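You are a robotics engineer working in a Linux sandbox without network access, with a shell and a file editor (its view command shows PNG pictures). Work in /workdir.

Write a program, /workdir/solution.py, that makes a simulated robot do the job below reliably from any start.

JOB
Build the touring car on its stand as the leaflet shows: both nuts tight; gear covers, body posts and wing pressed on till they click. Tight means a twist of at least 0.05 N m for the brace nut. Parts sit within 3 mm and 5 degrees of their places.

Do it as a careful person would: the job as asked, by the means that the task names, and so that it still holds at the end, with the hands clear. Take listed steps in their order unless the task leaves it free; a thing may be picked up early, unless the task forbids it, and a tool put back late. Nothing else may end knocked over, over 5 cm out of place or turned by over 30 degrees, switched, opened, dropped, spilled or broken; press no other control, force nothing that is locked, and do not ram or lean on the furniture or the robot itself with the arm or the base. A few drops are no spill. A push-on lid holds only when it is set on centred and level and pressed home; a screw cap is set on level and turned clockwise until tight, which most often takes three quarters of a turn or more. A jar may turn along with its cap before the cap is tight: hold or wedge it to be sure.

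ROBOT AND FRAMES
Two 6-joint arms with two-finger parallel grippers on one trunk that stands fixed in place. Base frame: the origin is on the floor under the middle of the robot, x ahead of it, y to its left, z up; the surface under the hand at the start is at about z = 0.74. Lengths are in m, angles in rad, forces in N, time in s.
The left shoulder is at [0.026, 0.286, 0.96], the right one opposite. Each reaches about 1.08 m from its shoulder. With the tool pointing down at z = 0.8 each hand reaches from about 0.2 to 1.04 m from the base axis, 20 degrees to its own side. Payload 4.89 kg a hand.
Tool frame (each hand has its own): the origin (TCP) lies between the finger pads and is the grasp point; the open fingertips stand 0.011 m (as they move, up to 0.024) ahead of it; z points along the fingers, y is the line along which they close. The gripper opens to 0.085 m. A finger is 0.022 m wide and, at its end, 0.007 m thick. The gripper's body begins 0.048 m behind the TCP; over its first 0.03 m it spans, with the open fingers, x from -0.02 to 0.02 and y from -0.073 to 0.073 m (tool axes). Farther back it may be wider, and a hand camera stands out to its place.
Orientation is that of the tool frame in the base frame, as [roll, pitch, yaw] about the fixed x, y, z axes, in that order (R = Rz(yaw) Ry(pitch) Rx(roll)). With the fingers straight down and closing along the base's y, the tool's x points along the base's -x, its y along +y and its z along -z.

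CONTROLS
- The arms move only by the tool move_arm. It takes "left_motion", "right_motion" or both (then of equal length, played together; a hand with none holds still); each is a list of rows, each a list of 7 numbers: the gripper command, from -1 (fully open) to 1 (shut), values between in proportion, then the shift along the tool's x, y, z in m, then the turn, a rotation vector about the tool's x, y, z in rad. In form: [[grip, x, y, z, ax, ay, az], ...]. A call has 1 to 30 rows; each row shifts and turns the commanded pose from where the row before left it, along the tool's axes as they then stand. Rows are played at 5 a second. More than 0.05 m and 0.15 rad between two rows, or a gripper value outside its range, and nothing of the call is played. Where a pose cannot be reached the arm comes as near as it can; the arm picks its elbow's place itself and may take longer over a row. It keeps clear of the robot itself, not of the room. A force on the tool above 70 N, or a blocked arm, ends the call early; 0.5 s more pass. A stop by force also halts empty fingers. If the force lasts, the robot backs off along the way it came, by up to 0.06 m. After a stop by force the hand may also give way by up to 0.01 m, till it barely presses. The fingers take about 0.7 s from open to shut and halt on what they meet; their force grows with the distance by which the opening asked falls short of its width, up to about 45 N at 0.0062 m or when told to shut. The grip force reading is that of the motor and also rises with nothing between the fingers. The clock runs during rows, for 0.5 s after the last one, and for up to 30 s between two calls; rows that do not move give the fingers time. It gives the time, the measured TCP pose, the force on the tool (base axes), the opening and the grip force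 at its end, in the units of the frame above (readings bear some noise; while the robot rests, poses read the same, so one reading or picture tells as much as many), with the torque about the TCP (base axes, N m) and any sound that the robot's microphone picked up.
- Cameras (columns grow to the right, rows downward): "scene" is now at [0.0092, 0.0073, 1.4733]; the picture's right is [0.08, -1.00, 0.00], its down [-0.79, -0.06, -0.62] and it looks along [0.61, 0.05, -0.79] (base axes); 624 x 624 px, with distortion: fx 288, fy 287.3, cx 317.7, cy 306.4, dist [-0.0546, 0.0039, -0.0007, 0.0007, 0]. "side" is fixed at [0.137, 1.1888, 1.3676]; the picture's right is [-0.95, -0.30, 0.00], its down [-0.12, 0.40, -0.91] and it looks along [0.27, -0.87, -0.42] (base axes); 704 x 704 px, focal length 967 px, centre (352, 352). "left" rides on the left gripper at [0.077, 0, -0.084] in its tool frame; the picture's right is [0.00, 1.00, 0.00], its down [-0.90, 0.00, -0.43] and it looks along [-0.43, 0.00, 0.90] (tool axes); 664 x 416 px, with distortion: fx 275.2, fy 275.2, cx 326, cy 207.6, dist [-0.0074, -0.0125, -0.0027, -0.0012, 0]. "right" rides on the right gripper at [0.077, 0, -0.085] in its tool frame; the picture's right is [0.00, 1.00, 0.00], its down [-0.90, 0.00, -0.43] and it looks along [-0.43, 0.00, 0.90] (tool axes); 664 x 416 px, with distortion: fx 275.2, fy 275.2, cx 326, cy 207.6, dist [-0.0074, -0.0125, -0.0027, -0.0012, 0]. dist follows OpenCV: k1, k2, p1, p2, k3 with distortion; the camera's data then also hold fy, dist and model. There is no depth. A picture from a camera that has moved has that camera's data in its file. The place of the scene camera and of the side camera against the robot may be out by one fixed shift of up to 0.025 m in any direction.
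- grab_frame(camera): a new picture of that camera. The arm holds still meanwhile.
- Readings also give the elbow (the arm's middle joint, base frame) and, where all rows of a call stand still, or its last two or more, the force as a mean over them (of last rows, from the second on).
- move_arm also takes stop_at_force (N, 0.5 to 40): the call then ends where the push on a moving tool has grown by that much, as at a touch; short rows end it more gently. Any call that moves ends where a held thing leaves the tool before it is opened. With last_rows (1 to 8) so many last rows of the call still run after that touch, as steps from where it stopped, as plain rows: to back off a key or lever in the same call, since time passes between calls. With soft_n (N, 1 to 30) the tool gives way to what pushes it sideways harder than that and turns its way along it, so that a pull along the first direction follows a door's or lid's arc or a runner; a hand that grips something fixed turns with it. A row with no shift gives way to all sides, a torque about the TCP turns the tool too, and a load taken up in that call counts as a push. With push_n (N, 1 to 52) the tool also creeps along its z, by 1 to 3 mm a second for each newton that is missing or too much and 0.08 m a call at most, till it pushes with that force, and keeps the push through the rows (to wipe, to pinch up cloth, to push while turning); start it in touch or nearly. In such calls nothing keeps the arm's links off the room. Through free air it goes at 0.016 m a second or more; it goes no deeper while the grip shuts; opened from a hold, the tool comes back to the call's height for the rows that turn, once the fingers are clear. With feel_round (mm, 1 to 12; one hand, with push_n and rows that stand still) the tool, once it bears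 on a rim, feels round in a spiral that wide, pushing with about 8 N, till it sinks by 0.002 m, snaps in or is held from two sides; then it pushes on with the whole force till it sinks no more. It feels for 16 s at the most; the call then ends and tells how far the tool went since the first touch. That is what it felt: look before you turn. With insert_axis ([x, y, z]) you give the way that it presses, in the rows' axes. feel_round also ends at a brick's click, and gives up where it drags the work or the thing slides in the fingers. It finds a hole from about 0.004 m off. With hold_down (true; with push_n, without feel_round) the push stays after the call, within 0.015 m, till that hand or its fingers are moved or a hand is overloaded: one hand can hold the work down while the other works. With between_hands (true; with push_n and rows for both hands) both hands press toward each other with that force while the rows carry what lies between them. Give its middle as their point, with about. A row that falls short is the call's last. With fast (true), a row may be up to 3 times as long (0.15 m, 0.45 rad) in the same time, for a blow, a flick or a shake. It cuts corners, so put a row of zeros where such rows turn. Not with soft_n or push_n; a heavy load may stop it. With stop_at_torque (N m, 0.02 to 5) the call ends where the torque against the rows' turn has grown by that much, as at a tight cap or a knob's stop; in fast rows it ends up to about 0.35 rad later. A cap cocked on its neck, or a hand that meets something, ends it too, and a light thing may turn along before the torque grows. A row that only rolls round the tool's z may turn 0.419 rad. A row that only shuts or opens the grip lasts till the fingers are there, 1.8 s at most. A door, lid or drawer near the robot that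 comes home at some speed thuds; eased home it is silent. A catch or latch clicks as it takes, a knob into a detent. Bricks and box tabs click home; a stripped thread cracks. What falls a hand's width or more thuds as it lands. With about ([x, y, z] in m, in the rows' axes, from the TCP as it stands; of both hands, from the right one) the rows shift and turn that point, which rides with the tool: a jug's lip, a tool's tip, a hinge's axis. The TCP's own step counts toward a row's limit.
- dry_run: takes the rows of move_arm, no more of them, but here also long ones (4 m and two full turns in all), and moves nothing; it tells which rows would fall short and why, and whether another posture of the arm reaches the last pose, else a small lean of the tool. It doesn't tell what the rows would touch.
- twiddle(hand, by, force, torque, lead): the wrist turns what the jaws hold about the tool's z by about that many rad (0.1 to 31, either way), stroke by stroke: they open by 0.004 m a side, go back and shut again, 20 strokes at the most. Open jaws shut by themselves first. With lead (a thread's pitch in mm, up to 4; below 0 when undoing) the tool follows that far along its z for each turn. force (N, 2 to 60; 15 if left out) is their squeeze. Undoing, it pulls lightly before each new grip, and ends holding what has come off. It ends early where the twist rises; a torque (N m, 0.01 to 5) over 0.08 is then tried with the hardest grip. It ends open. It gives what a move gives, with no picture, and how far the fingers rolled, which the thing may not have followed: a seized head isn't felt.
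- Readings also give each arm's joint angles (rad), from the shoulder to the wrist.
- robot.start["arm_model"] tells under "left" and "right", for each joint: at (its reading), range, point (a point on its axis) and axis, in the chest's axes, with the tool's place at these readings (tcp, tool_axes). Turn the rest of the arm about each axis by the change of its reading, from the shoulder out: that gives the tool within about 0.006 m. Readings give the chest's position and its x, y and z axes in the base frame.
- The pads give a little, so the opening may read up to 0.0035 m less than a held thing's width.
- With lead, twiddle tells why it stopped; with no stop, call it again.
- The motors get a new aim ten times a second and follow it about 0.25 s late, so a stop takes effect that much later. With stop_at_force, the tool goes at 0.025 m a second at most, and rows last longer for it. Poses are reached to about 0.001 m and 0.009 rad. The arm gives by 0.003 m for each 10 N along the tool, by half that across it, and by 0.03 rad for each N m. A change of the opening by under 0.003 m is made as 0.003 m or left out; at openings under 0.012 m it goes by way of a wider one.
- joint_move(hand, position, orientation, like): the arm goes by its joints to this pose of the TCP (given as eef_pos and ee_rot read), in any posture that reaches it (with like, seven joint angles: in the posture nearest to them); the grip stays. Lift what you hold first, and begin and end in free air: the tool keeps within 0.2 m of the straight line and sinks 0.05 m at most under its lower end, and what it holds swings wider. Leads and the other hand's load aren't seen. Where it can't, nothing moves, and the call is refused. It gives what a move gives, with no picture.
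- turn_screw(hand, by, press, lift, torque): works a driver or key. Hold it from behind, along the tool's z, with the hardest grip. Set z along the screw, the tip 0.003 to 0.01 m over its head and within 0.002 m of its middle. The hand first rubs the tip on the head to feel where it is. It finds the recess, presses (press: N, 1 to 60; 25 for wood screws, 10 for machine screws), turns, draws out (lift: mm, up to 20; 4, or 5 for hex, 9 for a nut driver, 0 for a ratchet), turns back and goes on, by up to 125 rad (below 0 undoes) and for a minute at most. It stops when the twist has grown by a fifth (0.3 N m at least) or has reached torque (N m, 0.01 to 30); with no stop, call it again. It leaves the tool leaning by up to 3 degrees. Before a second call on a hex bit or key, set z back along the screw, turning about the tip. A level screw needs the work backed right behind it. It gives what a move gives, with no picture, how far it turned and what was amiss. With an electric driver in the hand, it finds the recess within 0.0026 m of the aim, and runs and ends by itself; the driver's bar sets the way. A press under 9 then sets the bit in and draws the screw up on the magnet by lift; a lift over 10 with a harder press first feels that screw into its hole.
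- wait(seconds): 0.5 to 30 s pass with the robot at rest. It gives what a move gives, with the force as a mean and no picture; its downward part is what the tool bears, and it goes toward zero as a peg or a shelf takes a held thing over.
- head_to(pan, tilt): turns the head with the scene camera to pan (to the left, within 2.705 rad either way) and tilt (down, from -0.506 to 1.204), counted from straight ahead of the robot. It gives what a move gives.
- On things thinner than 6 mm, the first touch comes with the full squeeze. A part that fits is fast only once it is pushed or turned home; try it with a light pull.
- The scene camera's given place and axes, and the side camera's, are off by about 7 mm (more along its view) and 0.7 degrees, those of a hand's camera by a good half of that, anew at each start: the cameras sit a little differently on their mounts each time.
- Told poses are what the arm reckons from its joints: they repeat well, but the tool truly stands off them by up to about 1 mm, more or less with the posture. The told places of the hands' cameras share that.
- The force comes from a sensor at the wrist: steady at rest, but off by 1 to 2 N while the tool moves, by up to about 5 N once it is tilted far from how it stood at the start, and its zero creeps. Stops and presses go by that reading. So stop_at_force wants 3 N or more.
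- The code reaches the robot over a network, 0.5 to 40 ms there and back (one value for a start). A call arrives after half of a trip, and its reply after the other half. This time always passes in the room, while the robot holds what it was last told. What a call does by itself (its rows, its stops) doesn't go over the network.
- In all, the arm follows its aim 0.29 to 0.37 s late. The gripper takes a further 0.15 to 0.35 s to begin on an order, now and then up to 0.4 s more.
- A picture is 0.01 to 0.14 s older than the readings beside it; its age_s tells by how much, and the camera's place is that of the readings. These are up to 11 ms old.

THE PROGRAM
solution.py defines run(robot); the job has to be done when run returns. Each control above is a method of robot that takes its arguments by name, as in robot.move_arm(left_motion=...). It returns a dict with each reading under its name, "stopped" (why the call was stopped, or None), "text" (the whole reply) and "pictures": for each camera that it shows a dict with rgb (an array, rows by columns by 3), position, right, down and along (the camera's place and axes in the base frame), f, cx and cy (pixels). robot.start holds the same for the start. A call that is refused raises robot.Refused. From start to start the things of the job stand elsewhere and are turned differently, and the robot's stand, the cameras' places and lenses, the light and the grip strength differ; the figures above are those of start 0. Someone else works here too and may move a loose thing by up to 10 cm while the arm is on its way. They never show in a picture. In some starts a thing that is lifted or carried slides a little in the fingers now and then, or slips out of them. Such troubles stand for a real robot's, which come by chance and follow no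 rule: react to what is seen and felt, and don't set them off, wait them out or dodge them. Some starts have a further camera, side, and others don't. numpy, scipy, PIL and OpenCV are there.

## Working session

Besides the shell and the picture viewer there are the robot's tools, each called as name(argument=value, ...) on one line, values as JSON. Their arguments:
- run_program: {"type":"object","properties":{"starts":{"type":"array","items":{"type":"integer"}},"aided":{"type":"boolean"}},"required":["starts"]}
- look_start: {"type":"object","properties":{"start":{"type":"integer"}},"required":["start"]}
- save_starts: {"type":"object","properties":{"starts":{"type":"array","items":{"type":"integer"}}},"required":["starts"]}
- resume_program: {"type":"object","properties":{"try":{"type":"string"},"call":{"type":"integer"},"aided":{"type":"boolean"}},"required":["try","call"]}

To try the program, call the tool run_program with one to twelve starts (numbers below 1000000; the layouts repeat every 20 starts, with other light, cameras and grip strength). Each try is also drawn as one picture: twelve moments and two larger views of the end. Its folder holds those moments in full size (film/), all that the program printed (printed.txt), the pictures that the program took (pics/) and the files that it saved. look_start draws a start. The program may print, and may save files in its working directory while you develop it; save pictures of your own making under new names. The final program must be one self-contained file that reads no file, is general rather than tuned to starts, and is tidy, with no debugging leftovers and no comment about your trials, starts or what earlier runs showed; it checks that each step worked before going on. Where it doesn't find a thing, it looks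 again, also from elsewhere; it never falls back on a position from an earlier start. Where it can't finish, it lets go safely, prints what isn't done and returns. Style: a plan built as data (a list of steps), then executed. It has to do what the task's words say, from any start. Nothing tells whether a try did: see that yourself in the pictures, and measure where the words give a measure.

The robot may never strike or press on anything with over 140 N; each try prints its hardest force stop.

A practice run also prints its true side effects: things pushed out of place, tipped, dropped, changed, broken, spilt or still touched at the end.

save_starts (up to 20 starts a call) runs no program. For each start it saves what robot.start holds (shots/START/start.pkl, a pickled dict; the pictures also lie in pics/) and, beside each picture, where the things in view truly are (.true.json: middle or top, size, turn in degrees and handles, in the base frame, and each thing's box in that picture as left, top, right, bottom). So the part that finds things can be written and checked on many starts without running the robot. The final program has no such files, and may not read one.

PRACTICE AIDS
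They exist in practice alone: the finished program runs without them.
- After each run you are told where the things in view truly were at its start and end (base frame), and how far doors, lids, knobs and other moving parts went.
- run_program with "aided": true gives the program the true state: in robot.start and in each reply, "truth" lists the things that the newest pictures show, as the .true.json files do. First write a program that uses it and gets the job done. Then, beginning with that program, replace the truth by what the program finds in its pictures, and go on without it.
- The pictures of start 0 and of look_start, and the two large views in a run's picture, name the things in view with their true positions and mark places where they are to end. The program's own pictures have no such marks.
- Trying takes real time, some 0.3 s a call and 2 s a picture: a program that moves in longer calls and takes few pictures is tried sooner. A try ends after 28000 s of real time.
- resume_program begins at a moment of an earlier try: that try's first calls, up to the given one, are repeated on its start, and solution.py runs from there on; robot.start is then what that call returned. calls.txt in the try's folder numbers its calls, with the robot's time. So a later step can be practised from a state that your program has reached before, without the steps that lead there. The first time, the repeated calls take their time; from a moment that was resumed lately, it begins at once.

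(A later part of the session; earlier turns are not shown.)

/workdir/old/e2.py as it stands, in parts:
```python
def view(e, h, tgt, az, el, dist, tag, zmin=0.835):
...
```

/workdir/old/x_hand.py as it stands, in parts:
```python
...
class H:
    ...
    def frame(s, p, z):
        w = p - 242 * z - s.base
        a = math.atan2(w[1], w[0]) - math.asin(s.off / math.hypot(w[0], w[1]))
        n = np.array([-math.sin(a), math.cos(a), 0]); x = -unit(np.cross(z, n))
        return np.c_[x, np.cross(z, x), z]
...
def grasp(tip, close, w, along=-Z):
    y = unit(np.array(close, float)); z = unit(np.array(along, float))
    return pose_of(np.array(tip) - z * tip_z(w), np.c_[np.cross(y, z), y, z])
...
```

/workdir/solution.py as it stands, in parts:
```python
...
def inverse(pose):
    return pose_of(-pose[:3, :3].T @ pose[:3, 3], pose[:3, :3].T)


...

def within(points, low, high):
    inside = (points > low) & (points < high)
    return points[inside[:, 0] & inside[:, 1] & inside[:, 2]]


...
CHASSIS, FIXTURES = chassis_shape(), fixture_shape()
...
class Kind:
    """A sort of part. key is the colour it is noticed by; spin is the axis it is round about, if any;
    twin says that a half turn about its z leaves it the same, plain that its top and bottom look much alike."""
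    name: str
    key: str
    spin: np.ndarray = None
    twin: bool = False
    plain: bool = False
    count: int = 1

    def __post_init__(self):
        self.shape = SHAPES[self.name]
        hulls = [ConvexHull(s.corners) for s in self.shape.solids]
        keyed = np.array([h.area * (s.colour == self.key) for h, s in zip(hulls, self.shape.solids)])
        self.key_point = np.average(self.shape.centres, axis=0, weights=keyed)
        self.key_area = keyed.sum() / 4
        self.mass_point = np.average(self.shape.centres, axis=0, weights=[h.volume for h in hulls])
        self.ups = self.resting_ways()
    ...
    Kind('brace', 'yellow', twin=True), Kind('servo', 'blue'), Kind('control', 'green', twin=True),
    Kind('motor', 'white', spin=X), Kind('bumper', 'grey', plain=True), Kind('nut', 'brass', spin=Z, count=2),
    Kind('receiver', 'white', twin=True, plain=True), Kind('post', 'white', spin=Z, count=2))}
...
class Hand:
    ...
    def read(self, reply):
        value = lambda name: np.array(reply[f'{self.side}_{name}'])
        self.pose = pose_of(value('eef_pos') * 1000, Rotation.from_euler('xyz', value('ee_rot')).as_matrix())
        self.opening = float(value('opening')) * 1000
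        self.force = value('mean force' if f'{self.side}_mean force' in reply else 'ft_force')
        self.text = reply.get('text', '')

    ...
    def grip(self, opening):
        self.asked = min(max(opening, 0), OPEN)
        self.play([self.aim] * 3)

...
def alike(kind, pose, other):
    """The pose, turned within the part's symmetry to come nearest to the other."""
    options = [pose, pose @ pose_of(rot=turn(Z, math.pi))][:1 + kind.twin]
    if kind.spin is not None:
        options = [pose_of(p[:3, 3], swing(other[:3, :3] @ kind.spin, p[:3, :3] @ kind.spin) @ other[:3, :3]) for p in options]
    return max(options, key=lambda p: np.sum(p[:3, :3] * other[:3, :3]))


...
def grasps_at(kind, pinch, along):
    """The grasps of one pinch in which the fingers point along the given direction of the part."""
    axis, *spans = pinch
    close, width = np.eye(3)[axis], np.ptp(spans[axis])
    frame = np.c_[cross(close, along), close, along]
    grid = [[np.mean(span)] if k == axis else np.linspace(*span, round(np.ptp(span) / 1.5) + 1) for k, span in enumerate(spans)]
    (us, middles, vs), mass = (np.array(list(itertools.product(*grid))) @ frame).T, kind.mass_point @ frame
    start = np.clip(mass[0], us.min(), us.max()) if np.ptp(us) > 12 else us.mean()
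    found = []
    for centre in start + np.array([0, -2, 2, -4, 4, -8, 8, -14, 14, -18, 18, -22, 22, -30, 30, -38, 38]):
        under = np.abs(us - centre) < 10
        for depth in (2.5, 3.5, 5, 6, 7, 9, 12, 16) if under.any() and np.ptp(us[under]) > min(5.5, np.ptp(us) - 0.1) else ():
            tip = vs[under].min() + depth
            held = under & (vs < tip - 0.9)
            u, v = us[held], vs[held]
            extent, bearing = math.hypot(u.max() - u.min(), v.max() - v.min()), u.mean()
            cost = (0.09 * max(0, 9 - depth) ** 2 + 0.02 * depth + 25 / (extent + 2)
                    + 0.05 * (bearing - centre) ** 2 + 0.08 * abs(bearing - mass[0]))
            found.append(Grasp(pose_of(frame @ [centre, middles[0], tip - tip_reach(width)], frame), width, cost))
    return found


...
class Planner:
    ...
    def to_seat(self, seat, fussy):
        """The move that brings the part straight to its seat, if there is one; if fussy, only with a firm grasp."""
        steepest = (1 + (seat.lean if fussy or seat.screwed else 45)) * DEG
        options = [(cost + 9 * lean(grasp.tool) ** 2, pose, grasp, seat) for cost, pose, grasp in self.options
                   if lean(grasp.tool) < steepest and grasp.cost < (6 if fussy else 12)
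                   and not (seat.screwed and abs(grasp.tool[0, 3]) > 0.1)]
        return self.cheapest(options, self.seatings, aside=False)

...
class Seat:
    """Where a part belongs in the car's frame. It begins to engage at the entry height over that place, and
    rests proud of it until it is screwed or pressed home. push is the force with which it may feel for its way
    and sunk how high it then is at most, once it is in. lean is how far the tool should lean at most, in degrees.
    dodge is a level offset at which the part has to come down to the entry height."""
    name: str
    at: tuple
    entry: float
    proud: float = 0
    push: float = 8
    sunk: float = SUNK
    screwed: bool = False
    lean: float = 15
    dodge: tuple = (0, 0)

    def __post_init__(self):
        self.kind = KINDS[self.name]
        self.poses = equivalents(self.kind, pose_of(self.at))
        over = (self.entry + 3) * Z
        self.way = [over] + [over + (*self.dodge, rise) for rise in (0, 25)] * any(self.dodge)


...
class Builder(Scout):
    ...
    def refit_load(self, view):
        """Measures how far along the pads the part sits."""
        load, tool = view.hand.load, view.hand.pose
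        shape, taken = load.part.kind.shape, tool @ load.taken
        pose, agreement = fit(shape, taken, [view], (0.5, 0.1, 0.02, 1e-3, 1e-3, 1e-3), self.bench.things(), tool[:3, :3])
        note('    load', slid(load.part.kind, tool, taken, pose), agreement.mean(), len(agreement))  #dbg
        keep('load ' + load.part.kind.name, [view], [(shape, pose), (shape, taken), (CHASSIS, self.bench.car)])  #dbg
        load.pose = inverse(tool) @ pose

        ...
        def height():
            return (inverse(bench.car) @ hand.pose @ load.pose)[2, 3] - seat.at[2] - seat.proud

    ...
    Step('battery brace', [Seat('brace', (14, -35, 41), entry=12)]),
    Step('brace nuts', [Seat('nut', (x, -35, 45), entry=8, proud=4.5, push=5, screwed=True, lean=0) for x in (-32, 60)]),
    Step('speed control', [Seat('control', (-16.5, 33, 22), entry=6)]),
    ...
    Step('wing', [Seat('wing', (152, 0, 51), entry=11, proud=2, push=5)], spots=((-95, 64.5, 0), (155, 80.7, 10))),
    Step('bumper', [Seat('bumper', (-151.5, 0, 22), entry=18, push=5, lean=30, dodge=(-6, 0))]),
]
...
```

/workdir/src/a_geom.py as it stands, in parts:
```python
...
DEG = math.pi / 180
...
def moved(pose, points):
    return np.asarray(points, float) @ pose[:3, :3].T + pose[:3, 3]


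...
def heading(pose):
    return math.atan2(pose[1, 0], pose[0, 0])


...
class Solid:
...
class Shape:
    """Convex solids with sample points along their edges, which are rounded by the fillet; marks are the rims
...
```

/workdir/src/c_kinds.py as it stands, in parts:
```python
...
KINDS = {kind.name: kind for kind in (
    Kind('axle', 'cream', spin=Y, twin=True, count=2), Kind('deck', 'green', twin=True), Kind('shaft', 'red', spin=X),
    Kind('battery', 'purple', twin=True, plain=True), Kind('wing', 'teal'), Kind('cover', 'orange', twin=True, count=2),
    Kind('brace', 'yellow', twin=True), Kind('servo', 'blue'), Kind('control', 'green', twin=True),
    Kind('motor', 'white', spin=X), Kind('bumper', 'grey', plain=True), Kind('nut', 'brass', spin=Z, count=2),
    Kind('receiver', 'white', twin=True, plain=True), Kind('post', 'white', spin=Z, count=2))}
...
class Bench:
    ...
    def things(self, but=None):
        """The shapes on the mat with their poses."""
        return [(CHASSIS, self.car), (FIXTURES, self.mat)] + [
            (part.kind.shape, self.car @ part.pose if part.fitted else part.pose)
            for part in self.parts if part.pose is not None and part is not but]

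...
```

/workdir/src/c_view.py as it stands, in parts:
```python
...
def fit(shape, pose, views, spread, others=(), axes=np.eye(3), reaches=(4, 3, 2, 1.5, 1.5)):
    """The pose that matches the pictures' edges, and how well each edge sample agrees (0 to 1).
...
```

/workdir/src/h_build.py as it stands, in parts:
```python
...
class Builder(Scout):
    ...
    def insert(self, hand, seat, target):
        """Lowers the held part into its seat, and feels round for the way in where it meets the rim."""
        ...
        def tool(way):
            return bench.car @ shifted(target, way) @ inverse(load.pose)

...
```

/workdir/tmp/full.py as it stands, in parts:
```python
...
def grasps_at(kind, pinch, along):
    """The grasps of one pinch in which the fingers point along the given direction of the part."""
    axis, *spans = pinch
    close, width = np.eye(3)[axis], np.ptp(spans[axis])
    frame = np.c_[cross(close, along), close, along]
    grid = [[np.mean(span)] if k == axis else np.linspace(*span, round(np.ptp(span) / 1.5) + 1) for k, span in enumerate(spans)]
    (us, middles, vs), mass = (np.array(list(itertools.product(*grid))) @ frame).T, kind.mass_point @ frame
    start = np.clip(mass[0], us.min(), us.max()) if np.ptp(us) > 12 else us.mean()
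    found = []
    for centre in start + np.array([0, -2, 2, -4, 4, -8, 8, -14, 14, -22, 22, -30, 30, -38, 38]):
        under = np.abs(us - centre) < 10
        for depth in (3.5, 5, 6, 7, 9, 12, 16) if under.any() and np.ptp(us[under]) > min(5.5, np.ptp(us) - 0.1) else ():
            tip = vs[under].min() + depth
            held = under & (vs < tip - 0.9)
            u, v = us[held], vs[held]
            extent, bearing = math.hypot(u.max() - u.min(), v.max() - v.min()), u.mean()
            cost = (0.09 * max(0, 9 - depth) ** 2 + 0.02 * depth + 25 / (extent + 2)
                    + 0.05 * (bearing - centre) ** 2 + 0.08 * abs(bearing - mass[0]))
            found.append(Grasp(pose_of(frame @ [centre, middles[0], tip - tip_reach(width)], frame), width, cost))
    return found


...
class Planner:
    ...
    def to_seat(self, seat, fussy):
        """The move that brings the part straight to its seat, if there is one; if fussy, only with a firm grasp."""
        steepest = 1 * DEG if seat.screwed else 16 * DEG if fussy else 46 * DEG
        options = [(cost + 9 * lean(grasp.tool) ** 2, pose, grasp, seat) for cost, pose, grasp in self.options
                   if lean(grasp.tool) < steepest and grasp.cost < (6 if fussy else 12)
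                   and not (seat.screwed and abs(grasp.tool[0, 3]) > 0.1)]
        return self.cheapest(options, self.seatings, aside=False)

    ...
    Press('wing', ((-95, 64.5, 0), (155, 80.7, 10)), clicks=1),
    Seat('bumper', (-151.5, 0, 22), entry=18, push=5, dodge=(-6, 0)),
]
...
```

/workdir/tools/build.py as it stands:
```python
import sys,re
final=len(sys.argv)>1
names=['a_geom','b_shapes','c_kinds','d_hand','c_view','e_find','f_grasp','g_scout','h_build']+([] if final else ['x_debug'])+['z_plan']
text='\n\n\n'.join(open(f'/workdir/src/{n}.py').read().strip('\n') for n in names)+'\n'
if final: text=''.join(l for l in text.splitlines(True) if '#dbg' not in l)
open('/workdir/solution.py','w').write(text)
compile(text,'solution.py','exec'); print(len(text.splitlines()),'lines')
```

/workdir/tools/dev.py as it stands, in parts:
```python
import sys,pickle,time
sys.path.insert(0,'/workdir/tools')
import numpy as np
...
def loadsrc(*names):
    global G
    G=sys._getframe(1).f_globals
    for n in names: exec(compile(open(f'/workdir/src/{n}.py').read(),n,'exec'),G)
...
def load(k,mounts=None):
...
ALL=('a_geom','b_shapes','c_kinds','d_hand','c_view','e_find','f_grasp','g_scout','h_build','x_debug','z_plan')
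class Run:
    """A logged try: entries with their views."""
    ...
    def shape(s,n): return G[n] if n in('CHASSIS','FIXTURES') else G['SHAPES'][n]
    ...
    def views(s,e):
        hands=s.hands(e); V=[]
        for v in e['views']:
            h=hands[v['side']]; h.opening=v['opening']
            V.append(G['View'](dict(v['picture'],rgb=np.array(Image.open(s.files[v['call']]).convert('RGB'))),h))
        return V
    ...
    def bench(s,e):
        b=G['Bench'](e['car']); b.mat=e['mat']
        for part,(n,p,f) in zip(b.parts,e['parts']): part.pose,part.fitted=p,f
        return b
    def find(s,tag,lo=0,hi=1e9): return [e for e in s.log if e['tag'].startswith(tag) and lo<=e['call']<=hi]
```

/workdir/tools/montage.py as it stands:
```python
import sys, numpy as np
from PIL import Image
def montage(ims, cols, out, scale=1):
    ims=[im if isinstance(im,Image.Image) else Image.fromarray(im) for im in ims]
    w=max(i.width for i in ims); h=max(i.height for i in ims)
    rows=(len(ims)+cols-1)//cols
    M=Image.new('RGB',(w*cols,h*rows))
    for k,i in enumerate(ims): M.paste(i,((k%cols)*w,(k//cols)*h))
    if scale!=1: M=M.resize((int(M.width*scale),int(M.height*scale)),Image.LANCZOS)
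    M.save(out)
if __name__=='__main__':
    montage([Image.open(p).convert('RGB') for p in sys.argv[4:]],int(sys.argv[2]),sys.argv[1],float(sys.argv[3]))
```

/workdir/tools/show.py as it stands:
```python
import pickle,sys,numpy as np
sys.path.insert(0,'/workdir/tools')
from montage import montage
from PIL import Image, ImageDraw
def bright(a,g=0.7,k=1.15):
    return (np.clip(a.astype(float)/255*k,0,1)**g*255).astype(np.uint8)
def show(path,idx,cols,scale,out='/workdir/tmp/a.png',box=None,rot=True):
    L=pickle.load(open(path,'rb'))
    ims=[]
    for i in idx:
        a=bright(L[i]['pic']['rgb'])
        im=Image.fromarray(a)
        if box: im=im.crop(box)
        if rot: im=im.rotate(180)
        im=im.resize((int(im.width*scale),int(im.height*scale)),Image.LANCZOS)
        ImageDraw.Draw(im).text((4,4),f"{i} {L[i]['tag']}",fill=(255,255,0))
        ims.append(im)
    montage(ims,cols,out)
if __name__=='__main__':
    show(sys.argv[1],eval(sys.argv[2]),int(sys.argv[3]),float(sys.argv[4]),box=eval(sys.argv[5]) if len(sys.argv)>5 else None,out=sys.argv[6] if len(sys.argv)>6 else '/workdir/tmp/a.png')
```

View /workdir/tmp/a.png

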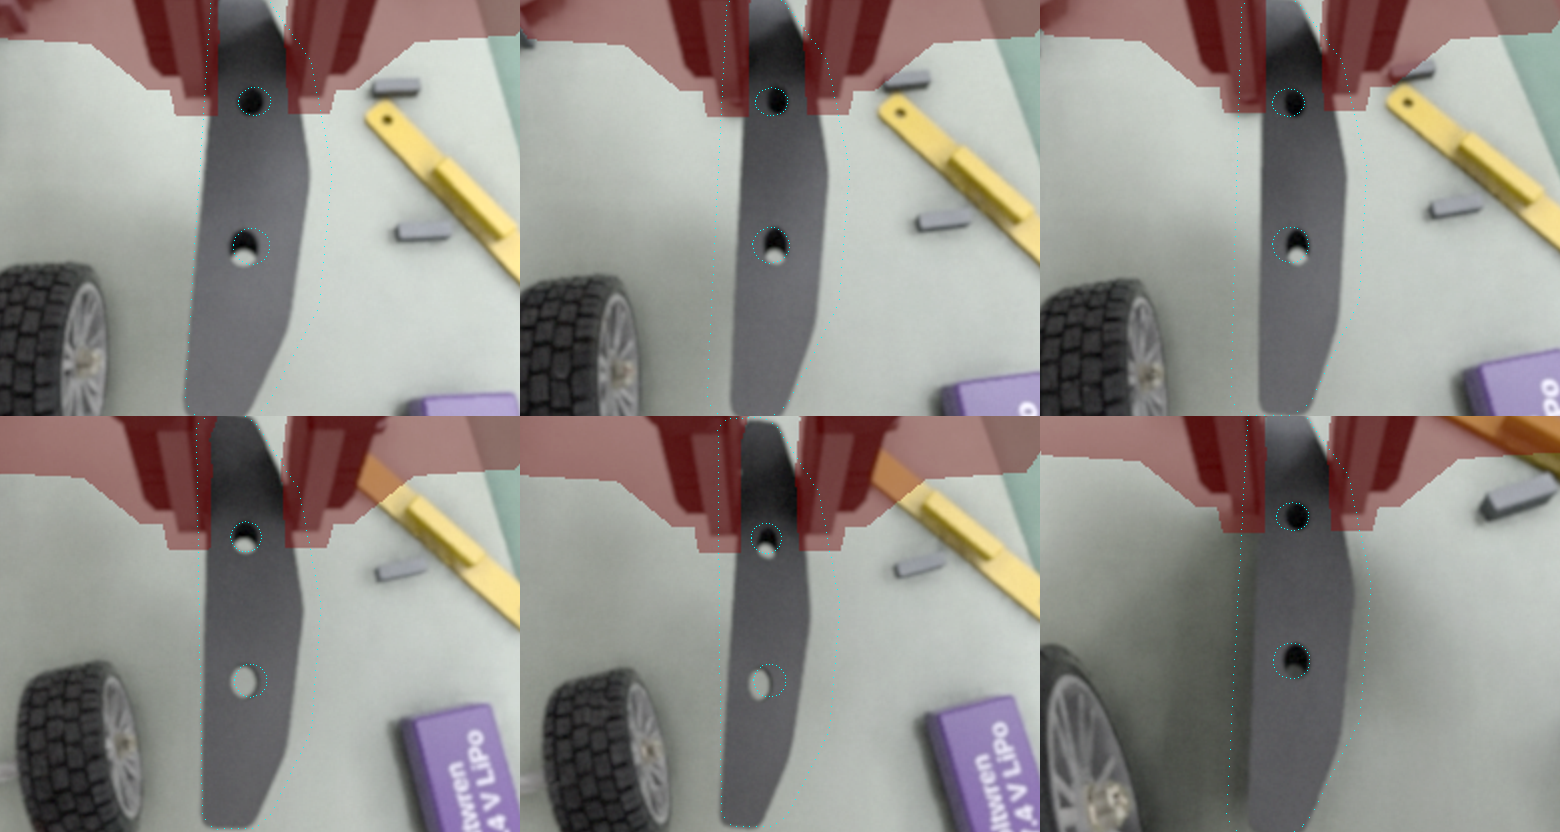

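```bash
cd /workdir && cat > tmp/b2.py <<'E'
import sys; sys.path.insert(0,'/workdir/tools')
from dev import *
loadsrc(*ALL)
ims=[]
def squashed(shape, scale):
    return Shape([Solid((s.corners-shape.middle)*[scale,1,1]+shape.middle, s.colour) for s in shape.solids])
for name in ('018_start7','018_start8','018_start1'):
    R=Run(name); kind=KINDS['bumper']; shape=kind.shape
    for e in R.find('load bumper')[2:]:
        v=R.views(e)[0]; b=R.bench(e); taken=e['items'][1][1]; tool=v.hand.pose
        T=[t for t in R.truth[e['call']] if 'bumper' in t['name']][0]
        out=[]
        for sc in np.arange(0.56,1.01,0.02):
            sh=squashed(shape,sc)
            p,w=fit(sh,taken,[v],(0.5,1.2,0.02,1e-3,1e-3,0.04),b.things(),tool[:3,:3],(8,6,4,3,2,1.5))
            out.append((round(w.mean(),2),round(sc,2),round((heading(p)-heading(taken))/DEG,1),(moved(p,shape.middle)-moved(taken,shape.middle)).round(1)))
        print(name,e['call'],round(v.hand.opening,1),'true yaw',round((T['yaw']-heading(taken)/DEG+180)%360-180,1),(np.array(T['centre'])*1000-moved(taken,shape.middle)).round(1),max(out,key=lambda o:o[0]))
E
OMP_NUM_THREADS=1 python tmp/b2.py | sed 's/np.float64//g; s/array//g' | awk 'NR%2==1'
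```

```text
018_start7 95 19.1 true yaw -3.8 [1.  0.9 1.2] ((0.6), (0.8), -3.3, ([1.2, 0.8, 0. ]))
018_start7 129 15.6 true yaw -2.8 [1.6 1.  1.7] ((0.58), (0.66), -1.7, ([1.1, 0.5, 0. ]))
018_start7 163 16.1 true yaw -1.4 [ 0.2  1.6 -0. ] ((0.67), (0.66), 0.3, ([ 0.4,  1.2, -0. ]))
018_start7 197 19.6 true yaw -1.5 [0.4 0.8 0.7] ((0.64), (0.8), -1.0, ([0.7, 0.5, 0.2]))
018_start7 231 16.1 true yaw -5.2 [2.5 1.2 0.6] ((0.58), (0.66), -2.9, ([2. , 1. , 0.4]))
018_start7 264 17.7 true yaw -1.7 [1.3 0.8 0.4] ((0.64), (0.72), -1.1, ([ 0.6,  0.6, -0. ]))
018_start7 299 15.2 true yaw -2.3 [1.7 1.6 0.7] ((0.67), (0.64), -0.3, ([ 1. ,  0.6, -0. ]))
018_start8 96 19.2 true yaw 1.8 [ 0.5 -0.3 -0.1] ((0.67), (0.8), 0.8, ([-0.4,  0.1, -0. ]))
018_start8 130 16.0 true yaw 4.2 [-0.3 -0.9  1.4] ((0.54), (0.68), 2.8, ([-0.8, -0.4,  0. ]))
018_start8 163 16.4 true yaw 1.9 [-0.4  0.1  0.3] ((0.6), (0.68), 0.8, ([-0.8,  0.1,  0. ]))
018_start8 196 18.8 true yaw 2.3 [-0.6 -0.4 -0.4] ((0.6), (0.76), 0.7, ([-0.7, -0.1,  0.2]))
018_start8 230 16.4 true yaw 2.4 [-0.2 -0.   0.5] ((0.68), (0.68), 0.5, ([-0.4, -0.1,  0.1]))
018_start8 264 16.8 true yaw 3.0 [-0.8 -0.4 -0.2] ((0.62), (0.72), 1.3, ([-1.2, -0.1,  0. ]))
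018_start8 298 15.6 true yaw 4.3 [-0.6 -1.4  0.9] ((0.58), (0.66), 2.3, ([-0.6, -0.8,  0. ]))
018_start1 96 18.9 true yaw 1.2 [0.2 0.2 0. ] ((0.67), (0.8), 0.0, ([-0.3,  0.7,  0. ]))
018_start1 131 16.1 true yaw 5.6 [-1.6 -1.2  0.5] ((0.68), (0.68), 3.9, ([-1.7, -1. ,  0. ]))
018_start1 164 15.6 true yaw -1.9 [1.9 0.8 0.1] ((0.4), (0.64), -0.1, ([0.1, 0.2, 0. ]))
018_start1 198 19.1 true yaw -1.2 [ 2.  -0.1  0.3] ((0.46), (0.76), -0.5, ([ 0.3, -0.3,  0.1]))
018_start1 232 16.3 true yaw 2.2 [-1.7 -0.5  0.4] ((0.57), (0.66), 0.7, ([-0.9, -0.4,  0.2]))
018_start1 267 17.3 true yaw -4.1 [ 1.6 -0.8  0.3] ((0.37), (0.7), -1.7, ([0.5, 0.1, 0. ]))
018_start1 302 15.2 true yaw 2.4 [-1.5 -0.6 -0.7] ((0.63), (0.64), 0.5, ([-1.5,  0. , -0. ]))
```

```bash
cd /workdir && cat > tools/sub.py <<'E'
def sub(f,a,b,n=1):
    f='/workdir/src/'+f+'.py'; s=open(f).read(); assert s.count(a)==n,(f,a,s.count(a)); open(f,'w').write(s.replace(a,b))
E
python - <<'E'
import sys; sys.path.insert(0,'tools')
from sub import sub
sub('f_grasp',"steepest = (1 + (seat.lean if fussy or seat.screwed else 45)) * DEG","steepest = 1 * DEG if seat.screwed else 16 * DEG if fussy else 46 * DEG")
sub('f_grasp',"-14, 14, -18, 18, -22, 22,","-14, 14, -22, 22,")
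sub('h_build',"    screwed: bool = False\n    lean: float = 15\n","    screwed: bool = False\n")
sub('h_build',"""lean is how far the tool should lean at most, in degrees.
    dodge is a level offset at which the part has to come down to the entry height.\"\"\"""","""dodge is a level offset at which the part has to come
    down to the entry height.\"\"\"""")
sub('z_plan',"push=5, screwed=True, lean=0)","push=5, screwed=True)")
sub('z_plan',"push=5, lean=30, dodge=(-6, 0))","push=5, dodge=(-6, 0))")
sub('c_kinds',"plain that its top and bottom look much alike.\"\"\"","plain that its top and bottom look much alike,\n    soft that it squashes in a grip.\"\"\"")
sub('c_kinds',"    plain: bool = False\n","    plain: bool = False\n    soft: bool = False\n")
sub('c_kinds',"Kind('bumper', 'grey', plain=True)","Kind('bumper', 'grey', plain=True, soft=True)")
sub('a_geom',"def within(points","""def squashed(shape, frame, factor):
    \"\"\"The shape, shrunk by the factor along the y axis of the frame.\"\"\"
    squash = frame @ np.diag([1, factor, 1, 1]) @ inverse(frame)
    return Shape([Solid(moved(squash, s.corners), s.colour, s.traced) for s in shape.solids])


def within(points""")
sub('h_build',"""        shape, taken = load.part.kind.shape, tool @ load.taken
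        pose, agreement = fit(shape, taken, [view], (0.5, 0.1, 0.02, 1e-3, 1e-3, 1e-3), self.bench.things(), tool[:3, :3])
""","""        shape, taken, spread = load.part.kind.shape, tool @ load.taken, (0.5, 0.1, 0.02, 1e-3, 1e-3, 1e-3)
        if load.part.kind.soft:
            shape = squashed(shape, inverse(load.taken), (view.hand.opening + 0.7) / load.grasp.width)
            spread = (0.5, 1.2, 0.02, 1e-3, 1e-3, 0.04)
        pose, agreement = fit(shape, taken, [view], spread, self.bench.things(), tool[:3, :3], (6, 4, 3, 2, 1.5, 1.5)[not load.part.kind.soft:])
""")
sub('h_build',"[(shape, pose), (shape, taken), (CHASSIS, self.bench.car)])  #dbg","[(load.part.kind.shape, pose), (load.part.kind.shape, taken), (CHASSIS, self.bench.car)])  #dbg")
sub('h_build',", tool[:3, :3], (6, 4, 3, 2, 1.5, 1.5)[not load.part.kind.soft:])",", tool[:3, :3], (6, 4, 3, 2, 1.5))")
E
python tools/build.py && grep -n "def refit_load" -A12 solution.py
```

```text
2085 lines
1714:    def refit_load(self, view):
1715-        """Measures how far along the pads the part sits."""
1716-        load, tool = view.hand.load, view.hand.pose
1717-        shape, taken, spread = load.part.kind.shape, tool @ load.taken, (0.5, 0.1, 0.02, 1e-3, 1e-3, 1e-3)
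1718-        if load.part.kind.soft:
1719-            shape = squashed(shape, inverse(load.taken), (view.hand.opening + 0.7) / load.grasp.width)
1720-            spread = (0.5, 1.2, 0.02, 1e-3, 1e-3, 0.04)
1721-        pose, agreement = fit(shape, taken, [view], spread, self.bench.things(), tool[:3, :3], (6, 4, 3, 2, 1.5))
1722-        note('    load', slid(load.part.kind, tool, taken, pose), agreement.mean(), len(agreement))  #dbg
1723-        keep('load ' + load.part.kind.name, [view], [(load.part.kind.shape, pose), (load.part.kind.shape, taken), (CHASSIS, self.bench.car)])  #dbg
1724-        load.pose = inverse(tool) @ pose
1725-
1726-    def confirm(self, view, part, expected, fussy):
```

```bash
cd /workdir && python - <<'E'
import sys; sys.path.insert(0,'tools')
from sub import sub
sub('h_build',"""        shape, taken, spread = load.part.kind.shape, tool @ load.taken, (0.5, 0.1, 0.02, 1e-3, 1e-3, 1e-3)
        if load.part.kind.soft:
            shape = squashed(shape, inverse(load.taken), (view.hand.opening + 0.7) / load.grasp.width)
            spread = (0.5, 1.2, 0.02, 1e-3, 1e-3, 0.04)
        pose, agreement = fit(shape, taken, [view], spread, self.bench.things(), tool[:3, :3], (6, 4, 3, 2, 1.5))
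""","""        shape, taken, things = load.part.kind.shape, tool @ load.taken, self.bench.things()
        if load.part.kind.soft:
            shape = squashed(shape, inverse(load.taken), (view.hand.opening + 0.7) / load.grasp.width)
            pose, agreement = fit(shape, taken, [view], (0.5, 1.2, 0.02, 1e-3, 1e-3, 0.04), things, tool[:3, :3], (8, 6, 4, 3, 2, 1.5))
        else:
            pose, agreement = fit(shape, taken, [view], (0.5, 0.1, 0.02, 1e-3, 1e-3, 1e-3), things, tool[:3, :3])
""")
E
python tools/build.py && free -m
```

```text
2086 lines
               total        used        free      shared  buff/cache   available
Mem:            3984         384        3325          13         501        3600
Swap:              0           0           0
```

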